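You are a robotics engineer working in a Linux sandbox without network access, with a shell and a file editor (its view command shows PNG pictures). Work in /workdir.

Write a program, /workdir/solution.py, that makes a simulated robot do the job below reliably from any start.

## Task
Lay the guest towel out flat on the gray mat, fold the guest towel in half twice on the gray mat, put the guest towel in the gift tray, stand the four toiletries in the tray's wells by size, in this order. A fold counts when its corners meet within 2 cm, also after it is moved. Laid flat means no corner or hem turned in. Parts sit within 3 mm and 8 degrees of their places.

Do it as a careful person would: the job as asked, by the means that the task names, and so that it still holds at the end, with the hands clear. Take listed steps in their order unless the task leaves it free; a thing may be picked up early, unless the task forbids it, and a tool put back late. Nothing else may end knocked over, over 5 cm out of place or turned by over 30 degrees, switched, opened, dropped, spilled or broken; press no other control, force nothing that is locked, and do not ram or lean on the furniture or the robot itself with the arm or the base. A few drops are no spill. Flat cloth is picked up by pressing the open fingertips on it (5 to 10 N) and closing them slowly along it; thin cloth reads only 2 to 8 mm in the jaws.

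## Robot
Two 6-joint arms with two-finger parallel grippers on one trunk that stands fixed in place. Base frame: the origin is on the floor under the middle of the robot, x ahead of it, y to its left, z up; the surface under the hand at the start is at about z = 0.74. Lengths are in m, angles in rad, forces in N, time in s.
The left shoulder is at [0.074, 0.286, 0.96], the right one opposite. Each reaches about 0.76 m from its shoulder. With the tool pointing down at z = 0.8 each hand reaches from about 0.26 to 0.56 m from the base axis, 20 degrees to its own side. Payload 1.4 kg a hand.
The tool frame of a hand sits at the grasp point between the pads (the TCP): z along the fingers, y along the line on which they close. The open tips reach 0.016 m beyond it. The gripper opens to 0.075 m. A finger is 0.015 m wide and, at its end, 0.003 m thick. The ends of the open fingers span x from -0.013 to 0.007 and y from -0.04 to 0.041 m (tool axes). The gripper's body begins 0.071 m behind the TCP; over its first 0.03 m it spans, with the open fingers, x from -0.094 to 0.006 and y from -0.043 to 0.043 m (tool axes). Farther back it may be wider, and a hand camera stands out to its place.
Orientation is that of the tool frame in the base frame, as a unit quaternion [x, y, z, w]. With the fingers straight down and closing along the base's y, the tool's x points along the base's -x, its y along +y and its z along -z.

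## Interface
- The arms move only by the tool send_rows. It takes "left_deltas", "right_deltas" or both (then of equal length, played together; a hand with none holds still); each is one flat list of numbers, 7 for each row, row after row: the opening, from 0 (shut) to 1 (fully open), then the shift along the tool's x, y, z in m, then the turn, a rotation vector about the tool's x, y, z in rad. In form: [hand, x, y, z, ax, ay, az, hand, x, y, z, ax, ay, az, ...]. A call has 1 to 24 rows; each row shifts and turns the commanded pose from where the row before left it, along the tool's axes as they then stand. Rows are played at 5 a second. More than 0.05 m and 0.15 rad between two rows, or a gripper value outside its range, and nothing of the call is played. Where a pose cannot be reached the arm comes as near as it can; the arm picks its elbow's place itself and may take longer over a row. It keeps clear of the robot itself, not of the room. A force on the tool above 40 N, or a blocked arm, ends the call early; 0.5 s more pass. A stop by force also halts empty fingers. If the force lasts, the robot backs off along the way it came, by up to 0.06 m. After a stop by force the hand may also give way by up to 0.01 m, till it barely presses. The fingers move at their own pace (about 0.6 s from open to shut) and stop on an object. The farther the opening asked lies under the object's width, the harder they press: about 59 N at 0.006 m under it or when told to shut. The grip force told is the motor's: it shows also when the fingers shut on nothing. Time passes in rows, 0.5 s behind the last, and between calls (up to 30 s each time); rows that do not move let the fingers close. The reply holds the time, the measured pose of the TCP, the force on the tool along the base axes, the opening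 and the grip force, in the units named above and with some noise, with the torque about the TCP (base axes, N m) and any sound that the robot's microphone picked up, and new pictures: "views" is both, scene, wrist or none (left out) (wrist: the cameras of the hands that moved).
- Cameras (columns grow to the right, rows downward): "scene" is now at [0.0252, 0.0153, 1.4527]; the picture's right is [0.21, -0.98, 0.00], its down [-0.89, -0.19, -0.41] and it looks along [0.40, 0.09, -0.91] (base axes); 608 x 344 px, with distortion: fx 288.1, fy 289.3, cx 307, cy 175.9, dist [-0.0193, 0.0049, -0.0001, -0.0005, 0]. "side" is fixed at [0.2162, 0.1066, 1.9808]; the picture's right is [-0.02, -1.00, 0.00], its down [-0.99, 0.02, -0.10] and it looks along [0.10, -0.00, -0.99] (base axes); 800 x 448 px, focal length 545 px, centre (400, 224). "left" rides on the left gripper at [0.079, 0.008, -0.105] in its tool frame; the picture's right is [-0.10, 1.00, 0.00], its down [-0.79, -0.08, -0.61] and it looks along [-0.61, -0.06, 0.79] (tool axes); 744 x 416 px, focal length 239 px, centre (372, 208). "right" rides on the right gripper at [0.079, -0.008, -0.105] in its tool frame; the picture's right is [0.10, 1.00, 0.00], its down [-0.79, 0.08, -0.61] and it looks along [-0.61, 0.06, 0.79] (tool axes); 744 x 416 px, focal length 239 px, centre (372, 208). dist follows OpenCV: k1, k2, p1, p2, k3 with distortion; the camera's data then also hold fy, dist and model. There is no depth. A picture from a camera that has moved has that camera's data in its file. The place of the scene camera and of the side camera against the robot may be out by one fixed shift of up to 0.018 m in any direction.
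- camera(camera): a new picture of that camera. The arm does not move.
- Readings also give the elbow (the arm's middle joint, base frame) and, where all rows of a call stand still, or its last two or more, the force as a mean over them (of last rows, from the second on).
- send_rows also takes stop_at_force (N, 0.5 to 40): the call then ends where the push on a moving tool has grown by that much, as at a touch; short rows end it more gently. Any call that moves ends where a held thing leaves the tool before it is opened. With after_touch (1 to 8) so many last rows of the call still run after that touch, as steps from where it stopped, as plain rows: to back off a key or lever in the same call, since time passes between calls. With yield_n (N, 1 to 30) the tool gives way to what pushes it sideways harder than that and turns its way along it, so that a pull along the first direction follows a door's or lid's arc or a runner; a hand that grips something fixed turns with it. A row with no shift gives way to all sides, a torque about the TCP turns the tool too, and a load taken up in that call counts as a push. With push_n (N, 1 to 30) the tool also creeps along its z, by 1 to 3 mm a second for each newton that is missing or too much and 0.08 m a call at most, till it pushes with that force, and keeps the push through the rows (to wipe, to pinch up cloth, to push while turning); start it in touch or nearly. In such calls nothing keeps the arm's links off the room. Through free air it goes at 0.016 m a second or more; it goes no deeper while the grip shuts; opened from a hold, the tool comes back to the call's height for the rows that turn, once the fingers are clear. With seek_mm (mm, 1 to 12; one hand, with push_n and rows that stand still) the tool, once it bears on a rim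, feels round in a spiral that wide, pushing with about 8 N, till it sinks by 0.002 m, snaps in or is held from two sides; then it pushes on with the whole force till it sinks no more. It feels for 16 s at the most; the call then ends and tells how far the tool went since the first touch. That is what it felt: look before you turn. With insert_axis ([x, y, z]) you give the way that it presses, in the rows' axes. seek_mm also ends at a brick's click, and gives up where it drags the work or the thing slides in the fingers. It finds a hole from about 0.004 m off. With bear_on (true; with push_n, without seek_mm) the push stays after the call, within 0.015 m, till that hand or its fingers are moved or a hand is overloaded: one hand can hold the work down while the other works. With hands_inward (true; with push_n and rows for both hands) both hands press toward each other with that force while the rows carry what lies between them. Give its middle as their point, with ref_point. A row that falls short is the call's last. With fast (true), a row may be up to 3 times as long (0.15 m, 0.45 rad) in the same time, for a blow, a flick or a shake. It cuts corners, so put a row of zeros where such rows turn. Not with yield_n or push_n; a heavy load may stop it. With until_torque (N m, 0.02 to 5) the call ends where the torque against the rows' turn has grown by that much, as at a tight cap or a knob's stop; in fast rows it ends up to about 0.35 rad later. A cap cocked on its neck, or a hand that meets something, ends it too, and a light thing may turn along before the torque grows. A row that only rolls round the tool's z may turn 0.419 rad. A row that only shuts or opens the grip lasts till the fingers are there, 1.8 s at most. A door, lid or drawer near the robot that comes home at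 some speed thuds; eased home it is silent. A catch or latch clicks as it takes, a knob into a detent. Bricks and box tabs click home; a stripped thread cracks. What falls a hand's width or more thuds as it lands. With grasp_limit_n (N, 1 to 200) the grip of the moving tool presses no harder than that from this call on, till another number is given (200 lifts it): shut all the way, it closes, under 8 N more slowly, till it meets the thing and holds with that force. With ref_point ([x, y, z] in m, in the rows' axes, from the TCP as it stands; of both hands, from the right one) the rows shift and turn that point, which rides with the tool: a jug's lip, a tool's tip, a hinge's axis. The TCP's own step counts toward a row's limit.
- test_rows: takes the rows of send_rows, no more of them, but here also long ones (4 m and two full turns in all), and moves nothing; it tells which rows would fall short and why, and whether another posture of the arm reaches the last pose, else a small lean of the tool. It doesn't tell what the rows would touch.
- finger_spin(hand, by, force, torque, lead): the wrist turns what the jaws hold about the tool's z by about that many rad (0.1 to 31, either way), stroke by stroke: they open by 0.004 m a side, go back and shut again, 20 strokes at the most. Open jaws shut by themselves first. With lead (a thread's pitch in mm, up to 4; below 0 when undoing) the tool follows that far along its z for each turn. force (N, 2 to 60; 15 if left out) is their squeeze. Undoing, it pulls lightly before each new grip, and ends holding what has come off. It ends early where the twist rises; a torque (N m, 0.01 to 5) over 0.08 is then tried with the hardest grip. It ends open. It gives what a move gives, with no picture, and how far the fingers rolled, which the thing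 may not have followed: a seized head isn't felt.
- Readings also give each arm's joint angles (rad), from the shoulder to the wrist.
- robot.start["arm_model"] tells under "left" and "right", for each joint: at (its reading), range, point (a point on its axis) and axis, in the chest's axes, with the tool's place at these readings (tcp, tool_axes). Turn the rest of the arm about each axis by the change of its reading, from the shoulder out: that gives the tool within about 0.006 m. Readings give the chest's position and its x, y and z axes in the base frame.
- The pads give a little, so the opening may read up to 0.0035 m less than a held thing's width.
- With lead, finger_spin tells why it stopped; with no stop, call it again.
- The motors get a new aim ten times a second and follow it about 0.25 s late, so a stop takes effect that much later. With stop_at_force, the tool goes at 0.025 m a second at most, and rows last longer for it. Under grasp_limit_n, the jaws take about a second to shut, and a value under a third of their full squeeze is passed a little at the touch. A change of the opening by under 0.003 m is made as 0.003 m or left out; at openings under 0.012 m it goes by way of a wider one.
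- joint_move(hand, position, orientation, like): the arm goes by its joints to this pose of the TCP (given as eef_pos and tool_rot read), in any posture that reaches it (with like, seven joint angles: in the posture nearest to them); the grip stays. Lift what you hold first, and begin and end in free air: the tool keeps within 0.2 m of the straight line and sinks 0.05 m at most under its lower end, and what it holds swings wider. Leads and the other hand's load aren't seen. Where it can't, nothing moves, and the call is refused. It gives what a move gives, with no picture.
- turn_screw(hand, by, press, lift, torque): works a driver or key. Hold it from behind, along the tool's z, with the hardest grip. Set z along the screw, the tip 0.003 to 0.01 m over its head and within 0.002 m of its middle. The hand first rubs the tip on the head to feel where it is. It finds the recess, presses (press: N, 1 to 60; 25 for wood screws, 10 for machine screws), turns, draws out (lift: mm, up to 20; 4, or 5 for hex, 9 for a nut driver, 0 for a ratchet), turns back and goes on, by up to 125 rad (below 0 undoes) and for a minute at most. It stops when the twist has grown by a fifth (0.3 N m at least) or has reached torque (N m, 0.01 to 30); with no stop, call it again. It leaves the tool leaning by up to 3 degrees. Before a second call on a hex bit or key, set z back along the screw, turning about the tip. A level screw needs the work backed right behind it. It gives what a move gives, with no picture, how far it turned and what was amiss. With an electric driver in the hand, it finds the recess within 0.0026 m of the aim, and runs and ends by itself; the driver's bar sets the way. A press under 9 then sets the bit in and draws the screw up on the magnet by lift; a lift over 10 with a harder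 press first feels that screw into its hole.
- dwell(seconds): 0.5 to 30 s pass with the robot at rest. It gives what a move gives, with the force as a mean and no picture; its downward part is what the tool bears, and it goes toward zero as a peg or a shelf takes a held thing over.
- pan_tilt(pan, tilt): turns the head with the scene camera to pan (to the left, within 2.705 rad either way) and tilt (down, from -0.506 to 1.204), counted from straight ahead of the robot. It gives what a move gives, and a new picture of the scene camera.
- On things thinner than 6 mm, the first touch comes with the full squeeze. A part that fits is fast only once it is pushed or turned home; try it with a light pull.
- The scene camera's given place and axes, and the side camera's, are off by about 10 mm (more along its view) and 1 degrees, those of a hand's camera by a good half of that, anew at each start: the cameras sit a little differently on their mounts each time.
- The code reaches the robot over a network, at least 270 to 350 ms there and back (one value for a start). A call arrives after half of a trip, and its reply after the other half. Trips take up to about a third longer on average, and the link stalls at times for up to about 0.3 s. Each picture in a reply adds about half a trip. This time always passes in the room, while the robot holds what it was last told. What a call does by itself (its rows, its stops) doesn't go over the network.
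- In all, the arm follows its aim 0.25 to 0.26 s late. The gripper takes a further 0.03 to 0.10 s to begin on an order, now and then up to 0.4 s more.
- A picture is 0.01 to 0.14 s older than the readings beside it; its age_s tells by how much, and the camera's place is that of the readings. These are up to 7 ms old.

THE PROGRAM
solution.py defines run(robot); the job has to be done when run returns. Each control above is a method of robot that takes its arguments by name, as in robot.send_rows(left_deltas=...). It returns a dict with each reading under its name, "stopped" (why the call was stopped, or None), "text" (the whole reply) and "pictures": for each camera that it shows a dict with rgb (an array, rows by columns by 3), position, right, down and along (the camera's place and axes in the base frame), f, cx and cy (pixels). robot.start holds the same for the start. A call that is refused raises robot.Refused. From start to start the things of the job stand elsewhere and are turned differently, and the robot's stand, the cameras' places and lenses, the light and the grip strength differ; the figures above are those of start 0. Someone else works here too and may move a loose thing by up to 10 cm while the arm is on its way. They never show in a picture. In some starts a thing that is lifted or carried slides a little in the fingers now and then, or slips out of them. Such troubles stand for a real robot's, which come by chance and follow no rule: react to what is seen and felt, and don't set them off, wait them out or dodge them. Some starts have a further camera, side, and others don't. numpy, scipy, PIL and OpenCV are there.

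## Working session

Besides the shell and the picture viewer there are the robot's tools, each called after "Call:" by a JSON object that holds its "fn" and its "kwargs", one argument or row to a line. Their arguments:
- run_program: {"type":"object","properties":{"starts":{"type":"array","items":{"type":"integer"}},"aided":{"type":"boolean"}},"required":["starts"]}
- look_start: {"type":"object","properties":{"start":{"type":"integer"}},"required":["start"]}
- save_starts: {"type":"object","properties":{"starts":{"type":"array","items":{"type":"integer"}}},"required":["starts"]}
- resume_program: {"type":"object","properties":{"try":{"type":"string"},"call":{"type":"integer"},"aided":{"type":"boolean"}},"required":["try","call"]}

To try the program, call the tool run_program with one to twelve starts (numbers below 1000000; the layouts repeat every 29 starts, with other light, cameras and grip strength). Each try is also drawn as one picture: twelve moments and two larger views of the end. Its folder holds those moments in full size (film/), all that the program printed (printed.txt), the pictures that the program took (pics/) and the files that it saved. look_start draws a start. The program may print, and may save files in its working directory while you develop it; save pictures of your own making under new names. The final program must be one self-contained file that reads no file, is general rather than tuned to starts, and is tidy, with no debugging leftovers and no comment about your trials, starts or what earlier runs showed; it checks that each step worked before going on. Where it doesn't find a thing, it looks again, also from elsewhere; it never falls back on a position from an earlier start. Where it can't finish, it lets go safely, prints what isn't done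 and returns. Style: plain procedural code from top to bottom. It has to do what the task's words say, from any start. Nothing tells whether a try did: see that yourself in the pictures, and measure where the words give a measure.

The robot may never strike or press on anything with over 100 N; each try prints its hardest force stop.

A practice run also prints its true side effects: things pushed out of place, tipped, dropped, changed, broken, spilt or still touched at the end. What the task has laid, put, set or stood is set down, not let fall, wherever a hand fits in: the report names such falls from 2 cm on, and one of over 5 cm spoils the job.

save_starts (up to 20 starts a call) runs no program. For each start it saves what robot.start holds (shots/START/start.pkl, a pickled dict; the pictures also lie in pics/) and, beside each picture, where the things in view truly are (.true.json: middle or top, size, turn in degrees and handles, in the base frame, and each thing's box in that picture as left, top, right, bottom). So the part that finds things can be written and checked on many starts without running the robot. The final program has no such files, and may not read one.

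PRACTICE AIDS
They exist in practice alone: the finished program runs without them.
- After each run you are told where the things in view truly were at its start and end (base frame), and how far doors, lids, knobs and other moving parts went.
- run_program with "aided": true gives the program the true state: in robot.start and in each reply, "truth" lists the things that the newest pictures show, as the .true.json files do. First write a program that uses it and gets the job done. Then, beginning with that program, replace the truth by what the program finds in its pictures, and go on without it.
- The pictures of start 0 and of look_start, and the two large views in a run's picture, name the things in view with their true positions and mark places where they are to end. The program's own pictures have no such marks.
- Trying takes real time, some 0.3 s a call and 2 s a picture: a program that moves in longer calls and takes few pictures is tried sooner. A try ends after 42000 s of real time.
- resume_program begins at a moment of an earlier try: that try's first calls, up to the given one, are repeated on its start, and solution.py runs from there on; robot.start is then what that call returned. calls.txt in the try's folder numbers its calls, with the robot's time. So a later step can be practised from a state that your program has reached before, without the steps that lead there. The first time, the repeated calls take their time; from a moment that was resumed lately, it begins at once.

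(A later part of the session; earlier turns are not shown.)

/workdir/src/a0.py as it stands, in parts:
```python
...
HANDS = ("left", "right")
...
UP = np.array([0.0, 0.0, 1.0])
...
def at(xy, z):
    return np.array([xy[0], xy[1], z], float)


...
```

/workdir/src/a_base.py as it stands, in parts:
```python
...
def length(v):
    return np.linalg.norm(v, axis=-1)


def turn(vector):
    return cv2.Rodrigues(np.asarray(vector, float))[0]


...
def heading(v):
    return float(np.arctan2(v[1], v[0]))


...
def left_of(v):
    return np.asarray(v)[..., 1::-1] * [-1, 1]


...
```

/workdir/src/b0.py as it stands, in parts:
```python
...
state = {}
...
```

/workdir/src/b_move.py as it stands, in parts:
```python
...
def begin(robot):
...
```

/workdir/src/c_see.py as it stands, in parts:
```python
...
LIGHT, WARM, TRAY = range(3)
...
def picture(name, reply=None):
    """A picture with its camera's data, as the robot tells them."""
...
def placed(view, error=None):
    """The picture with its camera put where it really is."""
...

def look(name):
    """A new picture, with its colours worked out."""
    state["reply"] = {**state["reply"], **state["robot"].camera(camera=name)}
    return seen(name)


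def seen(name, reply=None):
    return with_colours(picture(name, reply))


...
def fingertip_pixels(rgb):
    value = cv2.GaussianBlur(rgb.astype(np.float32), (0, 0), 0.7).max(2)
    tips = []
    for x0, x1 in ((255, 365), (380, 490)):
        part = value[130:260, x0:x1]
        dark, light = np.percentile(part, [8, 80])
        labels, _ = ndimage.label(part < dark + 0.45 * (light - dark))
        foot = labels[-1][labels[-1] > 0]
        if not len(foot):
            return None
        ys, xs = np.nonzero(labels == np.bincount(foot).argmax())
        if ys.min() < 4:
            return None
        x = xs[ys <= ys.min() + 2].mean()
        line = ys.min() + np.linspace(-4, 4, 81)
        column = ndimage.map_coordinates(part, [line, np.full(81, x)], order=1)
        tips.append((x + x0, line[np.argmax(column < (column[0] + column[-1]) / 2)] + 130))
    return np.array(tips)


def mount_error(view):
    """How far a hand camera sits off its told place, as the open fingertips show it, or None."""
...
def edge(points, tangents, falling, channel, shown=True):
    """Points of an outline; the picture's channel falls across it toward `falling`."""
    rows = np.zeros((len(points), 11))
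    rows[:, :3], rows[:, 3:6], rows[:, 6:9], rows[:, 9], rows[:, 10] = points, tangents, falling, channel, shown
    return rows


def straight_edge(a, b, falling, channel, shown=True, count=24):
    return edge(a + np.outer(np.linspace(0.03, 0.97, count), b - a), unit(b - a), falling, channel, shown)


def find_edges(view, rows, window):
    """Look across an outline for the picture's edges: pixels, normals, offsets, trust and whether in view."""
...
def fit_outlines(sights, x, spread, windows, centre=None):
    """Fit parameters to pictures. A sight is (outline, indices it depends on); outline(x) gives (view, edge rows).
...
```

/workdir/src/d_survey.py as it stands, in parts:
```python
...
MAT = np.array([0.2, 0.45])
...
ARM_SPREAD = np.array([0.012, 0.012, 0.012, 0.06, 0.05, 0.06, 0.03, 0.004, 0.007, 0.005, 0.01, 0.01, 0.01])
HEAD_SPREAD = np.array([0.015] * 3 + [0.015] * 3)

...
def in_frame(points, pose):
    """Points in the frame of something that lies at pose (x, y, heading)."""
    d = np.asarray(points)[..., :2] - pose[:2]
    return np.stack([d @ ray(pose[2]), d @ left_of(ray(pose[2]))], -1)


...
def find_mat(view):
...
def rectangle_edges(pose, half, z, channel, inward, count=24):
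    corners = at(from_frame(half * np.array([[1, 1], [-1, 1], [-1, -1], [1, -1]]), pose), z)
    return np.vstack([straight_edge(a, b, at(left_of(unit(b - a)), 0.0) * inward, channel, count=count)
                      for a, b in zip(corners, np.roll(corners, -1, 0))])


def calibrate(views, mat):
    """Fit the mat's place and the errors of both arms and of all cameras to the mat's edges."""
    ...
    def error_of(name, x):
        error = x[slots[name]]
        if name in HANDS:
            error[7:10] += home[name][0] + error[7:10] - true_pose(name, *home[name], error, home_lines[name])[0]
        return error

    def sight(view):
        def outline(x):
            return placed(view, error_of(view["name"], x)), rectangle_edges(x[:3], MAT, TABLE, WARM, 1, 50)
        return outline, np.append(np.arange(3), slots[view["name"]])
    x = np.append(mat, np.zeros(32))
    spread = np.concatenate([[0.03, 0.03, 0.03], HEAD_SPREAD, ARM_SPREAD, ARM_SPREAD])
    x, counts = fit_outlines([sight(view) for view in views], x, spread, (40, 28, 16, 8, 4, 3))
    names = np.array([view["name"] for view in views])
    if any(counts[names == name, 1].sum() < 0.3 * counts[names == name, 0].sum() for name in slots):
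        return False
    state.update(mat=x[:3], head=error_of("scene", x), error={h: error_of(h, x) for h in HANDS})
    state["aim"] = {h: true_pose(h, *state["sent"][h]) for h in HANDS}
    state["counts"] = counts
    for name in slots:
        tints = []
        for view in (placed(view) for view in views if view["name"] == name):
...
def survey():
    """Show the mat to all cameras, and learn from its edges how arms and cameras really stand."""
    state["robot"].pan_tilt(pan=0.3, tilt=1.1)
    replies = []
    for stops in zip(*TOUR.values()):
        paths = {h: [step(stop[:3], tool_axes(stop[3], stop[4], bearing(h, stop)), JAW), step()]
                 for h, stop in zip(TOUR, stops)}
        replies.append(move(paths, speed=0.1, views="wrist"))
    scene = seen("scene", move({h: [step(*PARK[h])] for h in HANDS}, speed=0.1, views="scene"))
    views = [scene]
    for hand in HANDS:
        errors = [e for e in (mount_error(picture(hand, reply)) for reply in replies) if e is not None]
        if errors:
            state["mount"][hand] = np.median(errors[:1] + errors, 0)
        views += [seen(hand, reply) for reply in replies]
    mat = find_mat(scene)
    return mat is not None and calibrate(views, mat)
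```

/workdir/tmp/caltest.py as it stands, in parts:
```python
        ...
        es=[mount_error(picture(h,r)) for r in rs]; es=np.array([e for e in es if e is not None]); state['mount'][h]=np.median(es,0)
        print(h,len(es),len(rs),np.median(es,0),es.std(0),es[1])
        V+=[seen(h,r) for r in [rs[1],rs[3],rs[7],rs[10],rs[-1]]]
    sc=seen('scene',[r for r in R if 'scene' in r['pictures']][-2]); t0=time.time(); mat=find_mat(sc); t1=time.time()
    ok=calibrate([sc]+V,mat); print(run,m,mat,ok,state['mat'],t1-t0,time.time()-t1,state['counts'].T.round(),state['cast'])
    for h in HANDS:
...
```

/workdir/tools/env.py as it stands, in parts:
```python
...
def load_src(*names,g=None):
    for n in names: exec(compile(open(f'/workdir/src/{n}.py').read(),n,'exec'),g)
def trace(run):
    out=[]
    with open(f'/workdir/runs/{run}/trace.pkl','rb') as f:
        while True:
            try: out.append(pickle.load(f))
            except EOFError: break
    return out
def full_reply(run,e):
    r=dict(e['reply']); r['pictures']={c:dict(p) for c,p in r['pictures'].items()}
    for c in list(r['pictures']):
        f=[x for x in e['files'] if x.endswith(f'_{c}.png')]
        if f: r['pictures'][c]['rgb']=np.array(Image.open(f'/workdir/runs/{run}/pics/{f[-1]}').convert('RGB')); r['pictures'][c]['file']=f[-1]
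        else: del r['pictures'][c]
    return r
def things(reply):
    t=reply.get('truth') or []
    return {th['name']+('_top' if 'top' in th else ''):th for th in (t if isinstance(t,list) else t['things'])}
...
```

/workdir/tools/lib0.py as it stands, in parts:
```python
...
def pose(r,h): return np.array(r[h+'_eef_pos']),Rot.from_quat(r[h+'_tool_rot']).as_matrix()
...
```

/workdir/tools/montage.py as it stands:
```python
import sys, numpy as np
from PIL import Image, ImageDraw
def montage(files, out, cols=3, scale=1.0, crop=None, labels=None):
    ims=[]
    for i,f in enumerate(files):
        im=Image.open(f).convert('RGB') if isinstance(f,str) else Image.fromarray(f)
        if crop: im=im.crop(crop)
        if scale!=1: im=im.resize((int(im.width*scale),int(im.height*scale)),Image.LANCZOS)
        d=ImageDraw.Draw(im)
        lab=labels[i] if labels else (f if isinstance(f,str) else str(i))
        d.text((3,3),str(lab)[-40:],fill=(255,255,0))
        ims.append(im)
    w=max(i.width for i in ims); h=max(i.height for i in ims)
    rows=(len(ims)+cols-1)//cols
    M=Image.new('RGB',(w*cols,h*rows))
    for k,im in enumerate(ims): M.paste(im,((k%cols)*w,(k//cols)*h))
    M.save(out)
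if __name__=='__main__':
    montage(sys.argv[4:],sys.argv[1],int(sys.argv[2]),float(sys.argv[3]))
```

View /workdir/tmp/m.png

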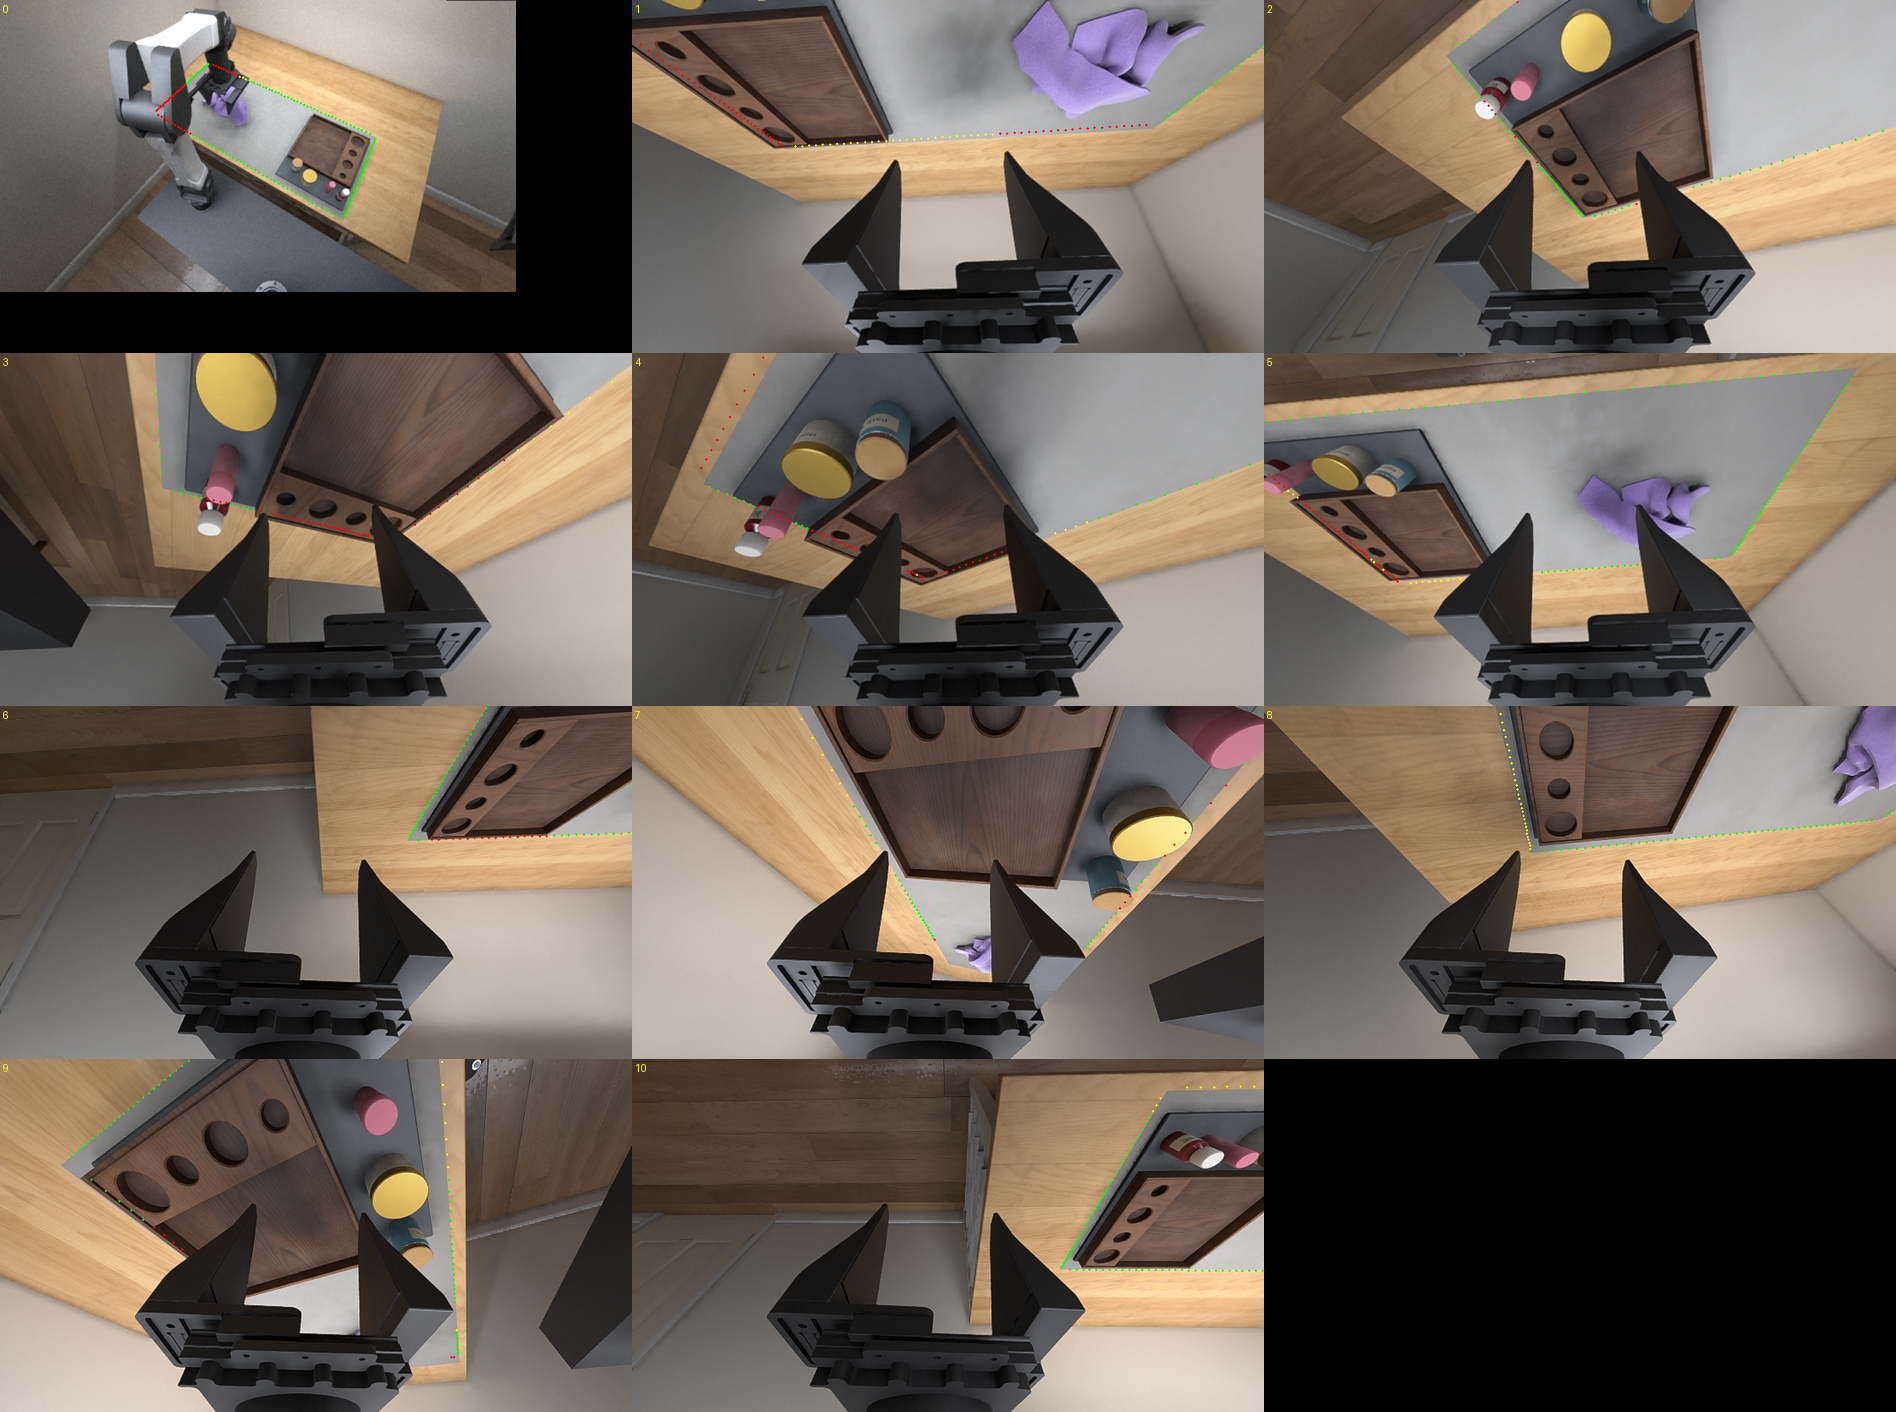

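```bash
cd /workdir; python3 - <<'E'
s=open('src/d_survey.py').read()
s=s.replace('''    def sight(view):
        def outline(x):''','''    def sight(view):
        bright = np.percentile(view["light"][view["yellow"] > np.percentile(view["yellow"], 85)], 75)
        view = {**view, "hidden": view["hidden"] | (view["light"] < bright - 0.6) | (view["maps"][TRAY] > 0.7)}

        def outline(x):''')
s=s.replace("(40, 28, 16, 8, 4, 3)","(40, 30, 20, 14, 9, 6, 4, 3)")
s=s.replace('''        errors = [e for e in (mount_error(picture(hand, reply)) for reply in replies) if e is not None]
        if errors:
            state["mount"][hand] = np.median(errors[:1] + errors, 0)
''','''        lightest = np.max([reply["pictures"][hand]["rgb"] for reply in replies], 0)
        error = mount_error({**picture(hand, replies[0]), "rgb": lightest})
        if error is None:
            return False
        state["mount"][hand] = error
''')
open('src/d_survey.py','w').write(s)
s=open('tmp/caltest.py').read()
s=s.replace("        V+=","        state['mount'][h]=mount_error({**picture(h,rs[1]),'rgb':np.max([r['pictures'][h]['rgb'] for r in [rs[1],rs[3],rs[7],rs[10]]],0)}); print(state['mount'][h])\n        V+=").split('# head')[0]
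open('tmp/caltest.py','w').write(s)
E
python3 tmp/caltest.py | cut -c1-170
```

```text
left 6 15 [-0.0015 -0.0033 -0.0044] [0.0045 0.0021 0.0073] [-0.0134  0.0021  0.0152]
[-0.0005 -0.0035 -0.0046]
right 4 15 [-0.0029  0.0011  0.003 ] [0.0005 0.0003 0.0003] [-0.0028  0.0011  0.0027]
[-0.0035  0.0011  0.0031]
005_start1 [0.371, 0.19, 0.74] [0.376 0.16  0.   ] True [ 0.369   0.1863 -0.0048] 0.07940816879272461 0.705162525177002 [[140.  76.  52.  46.  51.  87.  67.  89.  24.  69
 [ 76.  56.  21.  17.  37.  35.  41.  63.  10.  45.  11.]] {'scene': (np.float32(0.02890376), np.float32(0.015111476)), 'left': (np.float32(0.029068418), np.float32(0.024
left [ 0.4  0.1  0.1  0.4 -0.7  2.1  1.3] [ 0.001  -0.0069  0.0033 -0.0047 -0.0145  0.0009]
   mean [-0.5 -1.4 -3.8 -0.1  1.1  0.2] sd [1.2 1.1 1.5 0.3 0.4 0.4]
right [-0.2 -0.   0.3  4.3 -0.6  1.5 -0.3] [ 0.0173 -0.004  -0.0041  0.0013 -0.0028  0.0004]
   mean [ 0.5 -1.2 -3.1  0.1  0.8 -0.5] sd [1.8 1.1 2.  0.2 0.4 0.3]
left 2 15 [ 0.0027 -0.0029 -0.0008] [0.0001 0.0002 0.0003] [ 0.0026 -0.0027 -0.0011]
[ 0.0028 -0.0031 -0.0004]
right 5 15 [-0.0007  0.0046 -0.0046] [0.0005 0.0002 0.0003] [-0.0007  0.0045 -0.0044]
[-0.0003  0.0043 -0.0047]
005_start15 [0.471, 0.34, 0.74] [0.488 0.32  0.   ] True [0.4691 0.3384 0.0064] 0.08683109283447266 0.7174291610717773 [[165.  59.  78.  27.  29. 132.  66.  54.  84.  66.
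 [ 90.  16.  35.  12.   4.  87.  34.  24.  40.  38.  47.]] {'scene': (np.float32(-0.011454379), np.float32(-0.0068981387)), 'left': (np.float32(-0.0052825287), np.float32
left [-0.7 -0.8  0.5 -3.4 -1.  -1.4  0.1] [-0.0111 -0.0001 -0.0006  0.0098 -0.0159  0.0011]
   mean [ 0.6 -3.  -3.2  1.1  0.3  1. ] sd [2.1 1.2 1.5 0.2 0.4 0.3]
right [ 0.  -0.2 -0.2 -3.2 -2.5  5.  -0.6] [-0.0058 -0.0134 -0.0003  0.0232  0.0039  0.0049]
   mean [ 7.9 -2.5  1.8  1.4  1.2  0.7] sd [4.6 4.3 5.7 0.7 1.  0.3]
left 8 15 [0.0001 0.0013 0.0001] [0.0003 0.0003 0.0004] [0.0001 0.0012 0.0006]
[0.0001 0.0012 0.0005]
right 4 15 [ 0.0048 -0.0024 -0.0088] [0.0004 0.0002 0.0003] [ 0.0043 -0.0021 -0.0083]
NoneTraceback (most recent call last):
  File "/workdir/tmp/caltest.py", line 15, in <module>
    V+=[seen(h,r) for r in [rs[1],rs[3],rs[7],rs[10],rs[-1]]]
        ~~~~^^^^^
  File "c_see", line 46, in seen
  File "c_see", line 23, in picture
    p,Rr=v['tool']; tip=p+Rr@[0,0,0.016]; tt=turn(x[:3])@(tip-v['p'])+v['p']+x[3:]
    ^^^^^^^^^^^
  File "c_see", line 35, in placed
TypeError: unsupported operand type(s) for +: 'float' and 'NoneType'
```

```bash
cd /workdir; cat > tmp/res.py <<'E'
import sys,time; sys.path.insert(0,'/workdir/tools')
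from env import *
load_src('a_base','b_move','c_see','d_survey',g=globals())
run='005_start15'; T=trace(run)
class Rb: start=T[0]['reply']
begin(Rb); R=[full_reply(run,e) for e in T]; V=[]
for h in HANDS:
    rs=[r for r in R if h in r['pictures']]
    state['mount'][h]=mount_error(picture(h,rs[1])); V+=[seen(h,r) for r in [rs[1],rs[3],rs[7],rs[10],rs[-1]]]
print({k:v for k,v in rs[1]['pictures']['right'].items() if k!='rgb'})
sc=seen('scene',[r for r in R if 'scene' in r['pictures']][-2]); calibrate([sc]+V,find_mat(sc))
rows=rectangle_edges(state['mat'],MAT,TABLE,WARM,1,50)
for v in [sc]+V:
    px,n,off,w,inv=find_edges(placed(v),rows,8)
    for k in range(4):
        s=slice(50*k,50*k+50); 
        if (w[s]>0.5).sum()>4: print(v['name'],['left','near','right','far'][k],off[s][w[s]>0.5][::3].round(1))
    print()
v=V[4]; Image.fromarray(v['rgb'][0:140,480:744]).resize((264*6,140*6),Image.NEAREST).save('tmp/m.png')
print(v['rgb'][20:42,400],v['yellow'][20:42,400].round(2))
E
python3 tmp/res.py
```

```text
{'position': array([ 0.2344, -0.3314,  1.0443]), 'right': array([-0.0333,  0.9984, -0.0438]), 'down': array([0.4752, 0.0544, 0.8781]), 'along': array([ 0.8792,  0.0084, -0.4764]), 'f': 238.9, 'cx': 372.0, 'cy': 208.0, 'age_s': 0.038, 'file': '002_right.png'}
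scene left [ 0.7 -0.   0.1 -0.  -0.1 -0.  -0.2  0.1]
scene near [ 0.1  0.1 -0.1 -0.  -0.1  0.1 -0.2  0.2  0.2 -0.2  0.2  0.2  0.1]
scene right [-0.3  0.1  0.  -0.3 -0.1 -0.1 -0.1 -0.3 -0.   0.1  0.  -0.1  0.1 -0.1 -0.  -0.   0.1]
scene far [ 0.1  0.1  0.2  0.  -0.1  0.1  0.  -0.1  0.1  0.  -0.1 -0.2 -1.1 -3.6 -5.7]

left left [-1.1 -1.  -0.9 -0.7 -0.5 -0.5 -0.1  0.3]
left far [-4.1 -4.1 -4.2 -4.5 -4.  -4.2 -4.4 -4.3 -4.5 -4.9 -5.  -5.1 -5.  -5.2 -5.5 -5.6]

left near [-0.8 -0.4]
left right [0.7 0.9 1.8 1.2 0.7 0.8 0.8 1.  0.8 0.9 0.7]
left far [-0.3 -0.1 -0.1  0.2  0.5  0.7  0.9  0.9  1. ]

left near [ 0.2  0.2 -0. ]
left right [-0.3 -0.2 -0.3 -0.5]
left far [0.7 1.6]

left right [-1.7 -1.4 -1.2]
left far [ 4.2 -2.1 -1.8 -1.5 -1.1 -0.9]

left left [ 0.4  0.2  0.2  0.2  0.3  0.1  0.1  0.3  0.2  0.1 -0.  -0.2 -0.1 -0.  -0.2 -0.  -0.2]
left near [-0.2 -0.1 -0.1  0.  -0.   0.2  0.1  0.2  0.2  0.1  0.   0.   0.   0.1  0.1  0. ]
left far [ 0.2  0.3  0.6  0.6  0.5  0.3 -0.1  0.1]

right right [-0.  -0.  -0.2  0.   0.1  0.  -0.1 -0.1  0.   0.1 -0.   0.1]
right far [-0.7 -0.1  0.1  0.2  0. ]

right near [-0.3 -0.  -0.1 -0.1 -0.  -0.1]
right far [ 3.2  2.4  1.8  1.2  0.6  0.3  0.2  0.  -0.2 -0.4]

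right right [-3.6 -3.  -2.8 -2.7 -2.4 -2.3 -2.1 -1.8 -1.7 -1.6]
right far [ 0.1  0.1  0.1 -0.1  0.1 -0.  -0.1 -0.2 -0.1 -0.1 -0.2 -0.2 -0.3 -0.3 -0.2 -0.4 -0.3]

right near [-1.6 -1.3 -1.3 -1.1 -0.7 -0.4 -0.2 -0.1  0.4  0.8  1.3  2.1]
right right [ 0.7 -0.4 -0.3 -0.1  0.   0.1  0.2  0.3  0.4]
right far [ 2.2 -6.8]

right near [3.6 3.6]
right right [ 1.9  1.5  1.2  0.9  0.6  0.4  0.3 -0.1 -0.2 -0.4 -0.5 -0.8 -0.8 -1.  -1.1 -1.3 -1.3]
right far [ 0.6  0.1  0.2 -0.  -0.1 -0.2  0.5  0.5  0.5  0.3]

[[100  85  73]
 [ 87  70  55]
 [ 85  66  47]
 [102  80  55]
 [141 115  86]
 [168 140 109]
 [189 159 127]
 [190 160 127]
 [191 160 126]
 [191 160 125]
 [192 160 126]
 [194 162 127]
 [195 162 128]
 [196 163 128]
 [196 163 128]
 [195 162 126]
 [195 162 126]
 [193 160 125]
 [194 161 126]
 [192 160 125]
 [192 161 126]
 [191 159 125]] [0.15 0.22 0.29 0.31 0.27 0.24 0.22 0.22 0.23 0.23 0.23 0.23 0.23 0.23 0.24 0.24 0.24 0.24 0.24 0.24 0.24 0.24]
```

View /workdir/tmp/m.png

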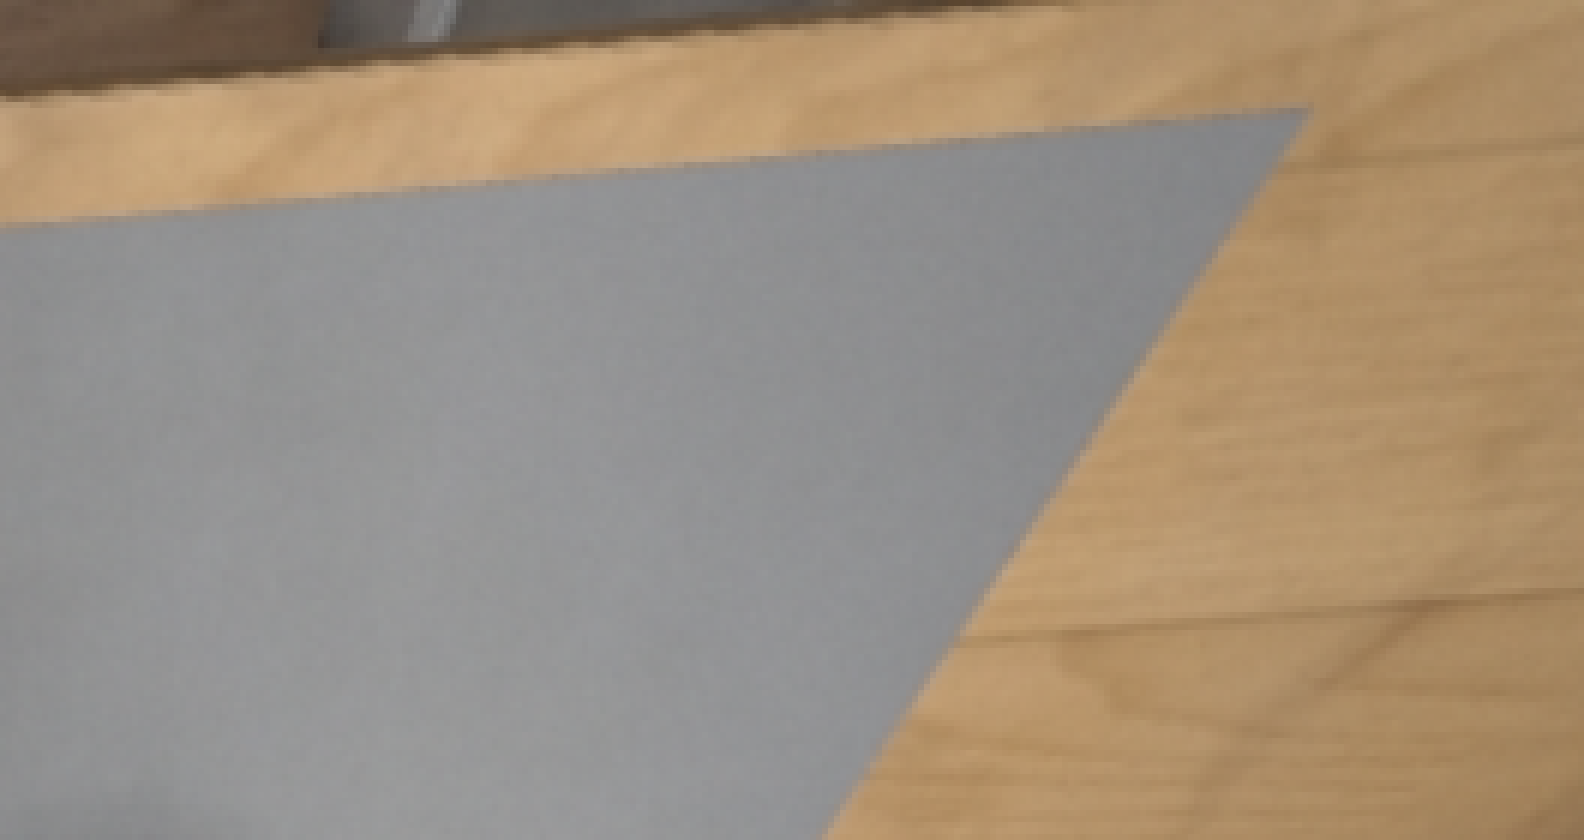

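```bash
cd /workdir; python3 - <<'E'
s=open('src/d_survey.py').read()
old=s[s.index('    def sight(view):'):s.index('    names = np.array')]
new='''    def sight(view, own):
        bright = np.percentile(view["light"][view["yellow"] > np.percentile(view["yellow"], 85)], 75)
        view = {**view, "hidden": view["hidden"] | (view["light"] < bright - 0.6) | (view["maps"][TRAY] > 0.7)}

        def outline(x):
            posed = nudged(placed(view, error_of(view["name"], x)), x[own] * (view["name"] in HANDS))
            return posed, rectangle_edges(x[:3], MAT, TABLE, WARM, 1, 50)
        return outline, np.concatenate([np.arange(3), slots[view["name"]], own])
    sights = [sight(view, 35 + 6 * k + np.arange(6)) for k, view in enumerate(views)]
    spread = np.concatenate([[0.03, 0.03, 0.03], HEAD_SPREAD, ARM_SPREAD, ARM_SPREAD, *[PLAY] * len(views)])
    x, counts = fit_outlines(sights, np.append(mat, np.zeros(len(spread) - 3)), spread, (40, 28, 18, 11, 7, 4, 3))
    state['slack']=x[35:].reshape(-1,6)
'''
s=s.replace(old,new).replace('HEAD_SPREAD = ','PLAY = np.array([0.005] * 3 + [0.001] * 3)\nHEAD_SPREAD = ')
open('src/d_survey.py','w').write(s)
s=open('src/c_see.py').read()
s=s.replace('''def look(name):''','''def nudged(view, change):
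    """The picture with its camera, and its hand, turned about the camera and shifted."""
    askew = turn(change[:3])
    moved = {**view, "p": view["p"] + change[3:], "R": askew @ view["R"]}
    if "tool" in view:
        moved["tool"] = moved["p"] + askew @ (view["tool"][0] - view["p"]), askew @ view["tool"][1]
    return moved


def look(name):''')
open('src/c_see.py','w').write(s)
s=open('tmp/caltest.py').read()
s=s.replace("        state['mount'][h]=mount_error({**picture(h,rs[1]),'rgb':np.max([r['pictures'][h]['rgb'] for r in [rs[1],rs[3],rs[7],rs[10]]],0)}); print(state['mount'][h])\n","").replace("print(h,len(es),len(rs),np.median(es,0),es.std(0),es[1])","").replace(",state['counts'].T.round(),state['cast'])","); print(state['counts'].T.round()); print(np.degrees(state['slack'][:,:3]).T.round(1))")
open('tmp/caltest.py','w').write(s)
E
python3 tmp/caltest.py | cut -c1-170
python3 - <<'E'
import sys; sys.path.insert(0,'/workdir/tools')
from env import *
T=trace('005_start25'); R=[full_reply('005_start25',e) for e in T]; rs=[r for r in R if 'right' in r['pictures']]
ims=[r['pictures']['right']['rgb'] for r in [rs[1],rs[3],rs[7],rs[10]]]
montage(ims+[np.max(ims,0)],'tmp/m.png',3,2,crop=(240,120,520,280))
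E
```

```text
005_start1 [0.371, 0.19, 0.74] [0.376 0.16  0.   ] True [ 0.3669  0.1882 -0.0024] 0.10166573524475098 1.1524536609649658
[[140.  76.  50.  50.  49.  86.  67.  90.  20.  67.  59.]
 [ 76.  55.  26.  29.  37.  64.  42.  63.  11.  45.  34.]]
[[ 0.   0.1  0.3 -0.1  0.2 -0.2 -0.  -0.2 -0.  -0.   0.2]
 [ 0.   0.2 -0.1 -0.2  0.  -0.5  0.3 -0.1 -0.1 -0.  -0.4]
 [ 0.   0.1 -0.2 -0.2 -0.1  0.4  0.   0.  -0.   0.1 -0.3]]
left [-0.   0.   0.1  0.1 -1.   1.5  1.6] [ 0.0003 -0.0059  0.004  -0.0044 -0.0074  0.0012]
   mean [-2.  -2.8 -3.3 -0.1  0.9  0.3] sd [1.4 1.  1.6 0.2 0.4 0.4]
right [-0.1  0.   0.   3.7 -0.9  1.3  1. ] [ 0.0165 -0.0047 -0.0016 -0.0011 -0.0028  0.0033]
   mean [-0.1 -0.4 -4.1  0.2  1.  -0.1] sd [1.4 1.  1.5 0.2 0.3 0.3]
005_start15 [0.471, 0.34, 0.74] [0.488 0.32  0.   ] True [0.4715 0.3381 0.0034] 0.09507060050964355 0.9200878143310547
[[164.  74.  80.  24.  29. 128.  64.  54.  84.  68.  86.]
 [ 90.  46.  35.  14.  18.  85.  33.  29.  54.  42.  54.]]
[[ 0.  -0.1 -0.1 -0.1  0.1 -0.   0.1  0.  -0.  -0.2  0.1]
 [ 0.   0.5 -0.4 -0.1  0.2 -0.4  0.1 -0.3  0.3  0.  -0.3]
 [ 0.   0.3  0.   0.  -0.4  0.  -0.1  0.1  0.2 -0.3  0.1]]
left [-0.1 -0.5  0.6 -3.8 -0.1 -0.6  0.1] [-0.0112 -0.0013  0.0031 -0.0045 -0.0076  0.0001]
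   mean [ 1.8 -3.2 -2.7  0.4  0.8  0.6] sd [1.9 1.4 1.7 0.2 0.4 0.3]
right [-0.2 -0.2 -0.2 -3.7 -1.6  4.8 -0.5] [-0.011  -0.0102  0.0004  0.0101  0.0055  0.0048]
   mean [ 6.8 -1.5  2.3  0.9  0.3  0.5] sd [4.4 4.2 5.7 0.7 0.9 0.3]
005_start25 [0.371, 0.24, 0.74] [0.384 0.216 0.   ] True [ 0.3707  0.2367 -0.0049] 0.10278725624084473 1.026590347290039
[[127.  66.  12.  50.  54.  87.  50.  62.  73.  56.  53.]
 [ 56.  43.   7.  32.  36.  59.  35.  44.  53.  37.  30.]]
[[ 0.  -0.   0.  -0.   0.   0.   0.1 -0.  -0.  -0.4  0.2]
 [ 0.   0.1 -0.1  0.1  0.1 -0.1  0.1  0.  -0.1 -0.2 -0.2]
 [ 0.   0.1 -0.   0.1 -0.  -0.   0.1  0.2  0.1 -0.  -0.3]]
left [ 0.1 -0.1 -0.   0.2  0.9 -2.2  0.8] [ 0.0017  0.0013  0.002  -0.0074  0.0016 -0.0019]
   mean [ 0.8 -2.3 -2.3 -0.5 -0.1 -0.7] sd [1.3 1.4 1.3 0.3 0.2 0.3]
right [ 0.2  0.1 -0.  -2.   0.5 -4.3  1.2] [-0.0063 -0.0014  0.0059  0.004  -0.0077 -0.0017]
   mean [ 1.3 -1.6 -2.3  0.2  1.2 -0.8] sd [0.9 0.6 1.1 0.2 0.1 0.3]
```

View /workdir/tmp/m.png

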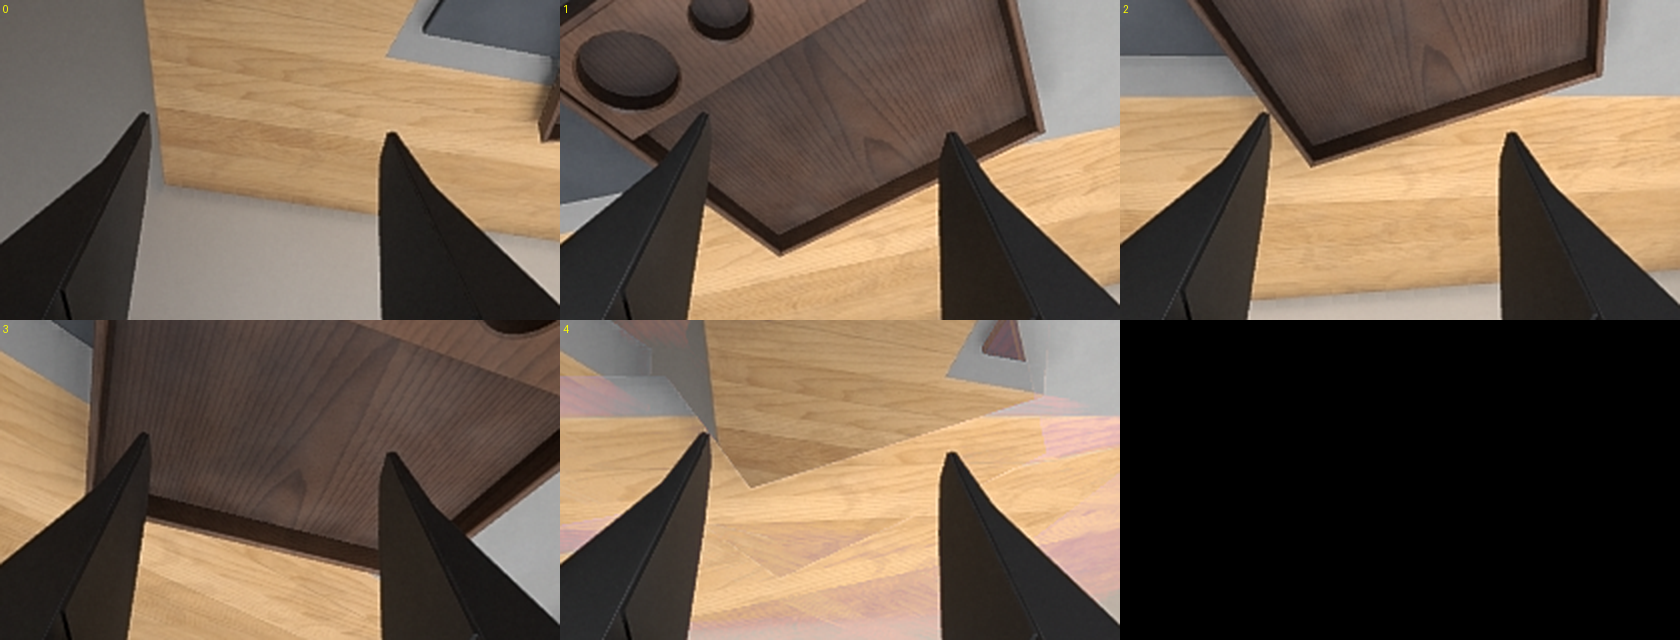

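```bash
cd /workdir; sed -i 's/part < dark + 0.45 \* (light - dark))/part < dark + min(0.45 * (light - dark), 35))/' src/c_see.py
cat > src/e_tray.py <<'E'

# ---------------------------------------------------------------- the tray

TRAY_HALF = np.array([0.127, 0.12])
WALL, BOARD_TOP, FLOOR, STRIP_TOP, RIM = 0.005, 0.75, 0.7565, 0.769, 0.774
STRIP, WELL_LINE = 0.0507, 0.0862
WELLS = {"pot": (0.0818, 0.026), "vial": (0.0199, 0.0153), "tube": (-0.0381, 0.0193), "balm": (-0.092, 0.0113)}


def tray_edges(pose, eye, seen_from, rough=False):
    """The tray's outline; its frame's x runs from the towel's compartment to the wells."""
    local = in_frame(seen_from, pose)
    rows = []
    for n in np.array([[1.0, 0, 0], [-1, 0, 0], [0, 1, 0], [0, -1, 0]]):
        t = at(left_of(n), 0.0)
        out, half = np.abs(n[:2]) @ TRAY_HALF, np.abs(t[:2]) @ TRAY_HALF
        beyond = local @ n[:2] - out
        a, b = n * out - t * half, n * out + t * half
        if rough:
            z = BOARD_TOP if beyond > 0 else RIM
            rows.append(straight_edge(a + UP * z, b + UP * z, n, TRAY))
            continue
        rows.append(straight_edge(a + UP * RIM, b + UP * RIM, n, LIGHT if beyond > 0 else TRAY, not 0 < beyond < 0.03))
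        a, b = n * (out - WALL) - t * (half - WALL), n * (out - WALL) + t * (half - WALL)
        a[0], b[0] = min(a[0], STRIP), min(b[0], STRIP)
        shown = local @ n[:2] < a @ n - 0.03
        rows.append(straight_edge(at(a, STRIP_TOP if n[0] > 0 else RIM), at(b, STRIP_TOP if n[0] > 0 else RIM), -n, LIGHT, shown))
        rows.append(straight_edge(at(a, FLOOR), at(b, FLOOR), n, LIGHT, shown))
    for along, radius in () if rough else WELLS.values():
        centre = np.array([WELL_LINE, along])
        n = at(ray(heading(centre - local) + np.linspace(-1.1, 1.1, 14)), 0.0)
        slant = length(centre - local) / (seen_from[2] - RIM)
        rows.append(edge(at(centre, STRIP_TOP) + n * radius, at(left_of(n), 0.0), -n, LIGHT, slant > 0.2))
        rows.append(edge(at(centre, FLOOR) + n * radius, at(left_of(n), 0.0), n, LIGHT, 0.2 < slant < 80 * radius)[3:-3])
    rows = np.vstack(rows)
    rows[:, :9] = (rows[:, :9].reshape(-1, 3) @ turn(UP * pose[2]).T).reshape(-1, 9)
    rows[:, :2] += pose[:2]
    return rows

E
cat > tmp/intr.py <<'E'
import sys,time; sys.path.insert(0,'/workdir/tools')
from env import *
load_src('a_base','b_move','c_see','d_survey','e_tray',g=globals())
G,D=pickle.load(open('/workdir/tmp/geo.pkl','rb'))
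out=[]
for run in ('005_start1','005_start15','005_start25'):
    T=trace(run); 
    class Rb: start=T[0]['reply']
    begin(Rb); state['mount']=T[3]['mount']; m=things(T[0]['reply'])['gray mat_top']['top']
    for hand in HANDS:
        sights=[];k=0; DD=[d for d in D if d[0]==run]; x0=[]; keep=[]
        for e in T:
            r=full_reply(run,e)
            for h in HANDS:
                if h in r['pictures']:
                    d=DD[k];k+=1
                    if d[6][1]<80 or h!=hand: continue
                    v=seen(h,r); own=8+6*len(sights)+np.arange(6); x0+=list(d[5]); keep.append((d,v))
                    def outline(x,v=v,own=own,pose=d[4],eye=v['p']+d[5][3:]):
                        w=nudged(v,x[own]); w['f']=v['f']*(1+x[0]); w['c']=v['c']+x[1:3]*100; w['dist']=[x[3],0,0,0,0]
                        t=tray_edges(pose+np.r_[x[5:7],x[7]],eye,eye); t[:,2]+=x[4]
                        return w,np.vstack([t,rectangle_edges(np.array([m[0],m[1],0]),MAT,TABLE,WARM,1,60)])
                    sights.append((outline,np.r_[np.arange(8),own]))
        x,c=fit_outlines(sights,np.r_[np.zeros(8),x0],np.r_[[0.02]*8,[0.05]*len(x0)],(8,6,4,3,3,2)); print(run,hand,'f,cx,cy,k1,dz,dx,dy,dyaw',x[:8],c.sum(0))
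        for i,(d,v) in enumerate(keep): out.append((*d[:5],x[8+6*i:14+6*i],d[6]))
pickle.dump((G,out),open('/workdir/tmp/geo2.pkl','wb'))
E
python3 tmp/intr.py; cd tmp; sed 's/geo.pkl/geo2.pkl/' armfit.py > armfit2.py; python3 armfit2.py
```

```text
005_start1 left f,cx,cy,k1,dz,dx,dy,dyaw [-0.0027 -0.0004 -0.0033 -0.0003 -0.0016  0.0001 -0.0004 -0.0034] [3814.    3365.295]
005_start1 right f,cx,cy,k1,dz,dx,dy,dyaw [-0.0015  0.0018 -0.0005  0.0002 -0.0013  0.0002  0.0002 -0.0027] [4036.     3516.4819]
005_start15 left f,cx,cy,k1,dz,dx,dy,dyaw [-0.0011  0.0038  0.0022 -0.0004 -0.0013 -0.      0.0002  0.001 ] [4805.     3835.9282]
005_start15 right f,cx,cy,k1,dz,dx,dy,dyaw [-0.0002 -0.0034 -0.003   0.0006 -0.0013  0.0002  0.0006  0.001 ] [4672.     3918.4467]
005_start25 left f,cx,cy,k1,dz,dx,dy,dyaw [ 0.0045  0.0048  0.0074  0.0008 -0.0015  0.0001 -0.0011 -0.0058] [3997.     3347.0329]
005_start25 right f,cx,cy,k1,dz,dx,dy,dyaw [-0.0001 -0.0004 -0.0055  0.0002 -0.0012 -0.0002  0.0001 -0.0055] [4753.     4122.6738]
005_start1 left dq [-0.3  0.2  0.4  0.3 -1.7  1.8] t [ 2.8 -4.3  3.2] mrot [ 0.2 -0.5  0. ] mt [ 0.   0.5 -1. ] sag [0.1 0.1 0.4]
   res med rot [0.14 0.12 0.24] pos [0.4 0.6 0.4] max [1.8 1.6 0.8]
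005_start1 right dq [-0.  -0.1  0.9  2.5 -0.1  1.3] t [16.8 -1.8  3.6] mrot [-0.2 -0.2 -0. ] mt [ 1.   0.8 -1.8] sag [0.3 0.5 0.8]
   res med rot [0.27 0.25 0.26] pos [0.5 0.5 0.6] max [1.4 1.2 1.3]
005_start15 left dq [-0.3  0.1  0.7 -5.  -0.5 -0.3] t [-16.2   2.1   6.2] mrot [ 0.4 -0.3 -0.1] mt [-0.1  1.4 -2.1] sag [-0.3  0.5  0.6]
   res med rot [0.17 0.16 0.19] pos [0.6 0.5 0.3] max [2.  1.3 1.3]
005_start15 right dq [-0.4  0.3 -0.1 -4.6 -0.5  4.7] t [-20.1  -4.1   4.2] mrot [-0.4  0.   0.1] mt [ 1.7  0.5 -1.3] sag [ 0.2 -0.1  0.3]
   res med rot [0.26 0.12 0.16] pos [0.5 0.7 0.9] max [3.3 5.4 7.6]
005_start25 left dq [ 0.2  0.2 -1.1  1.   0.3 -2.4] t [-0.6  1.4  0.2] mrot [-0.3  0.3 -0.1] mt [ 0.8  0.7 -2. ] sag [0.2 0.2 0.5]
   res med rot [0.14 0.07 0.13] pos [0.5 0.5 0.6] max [1.5 1.5 1.3]
005_start25 right dq [ 0.4 -0.7  0.7 -2.3  1.3 -4.6] t [-7.6  2.5  2.6] mrot [-0.  -0.1 -0.1] mt [ 0.8 -0.6 -1.1] sag [0.3 0.2 0.4]
   res med rot [0.2  0.14 0.1 ] pos [0.5 0.6 1. ] max [1.5 1.4 1.7]
```

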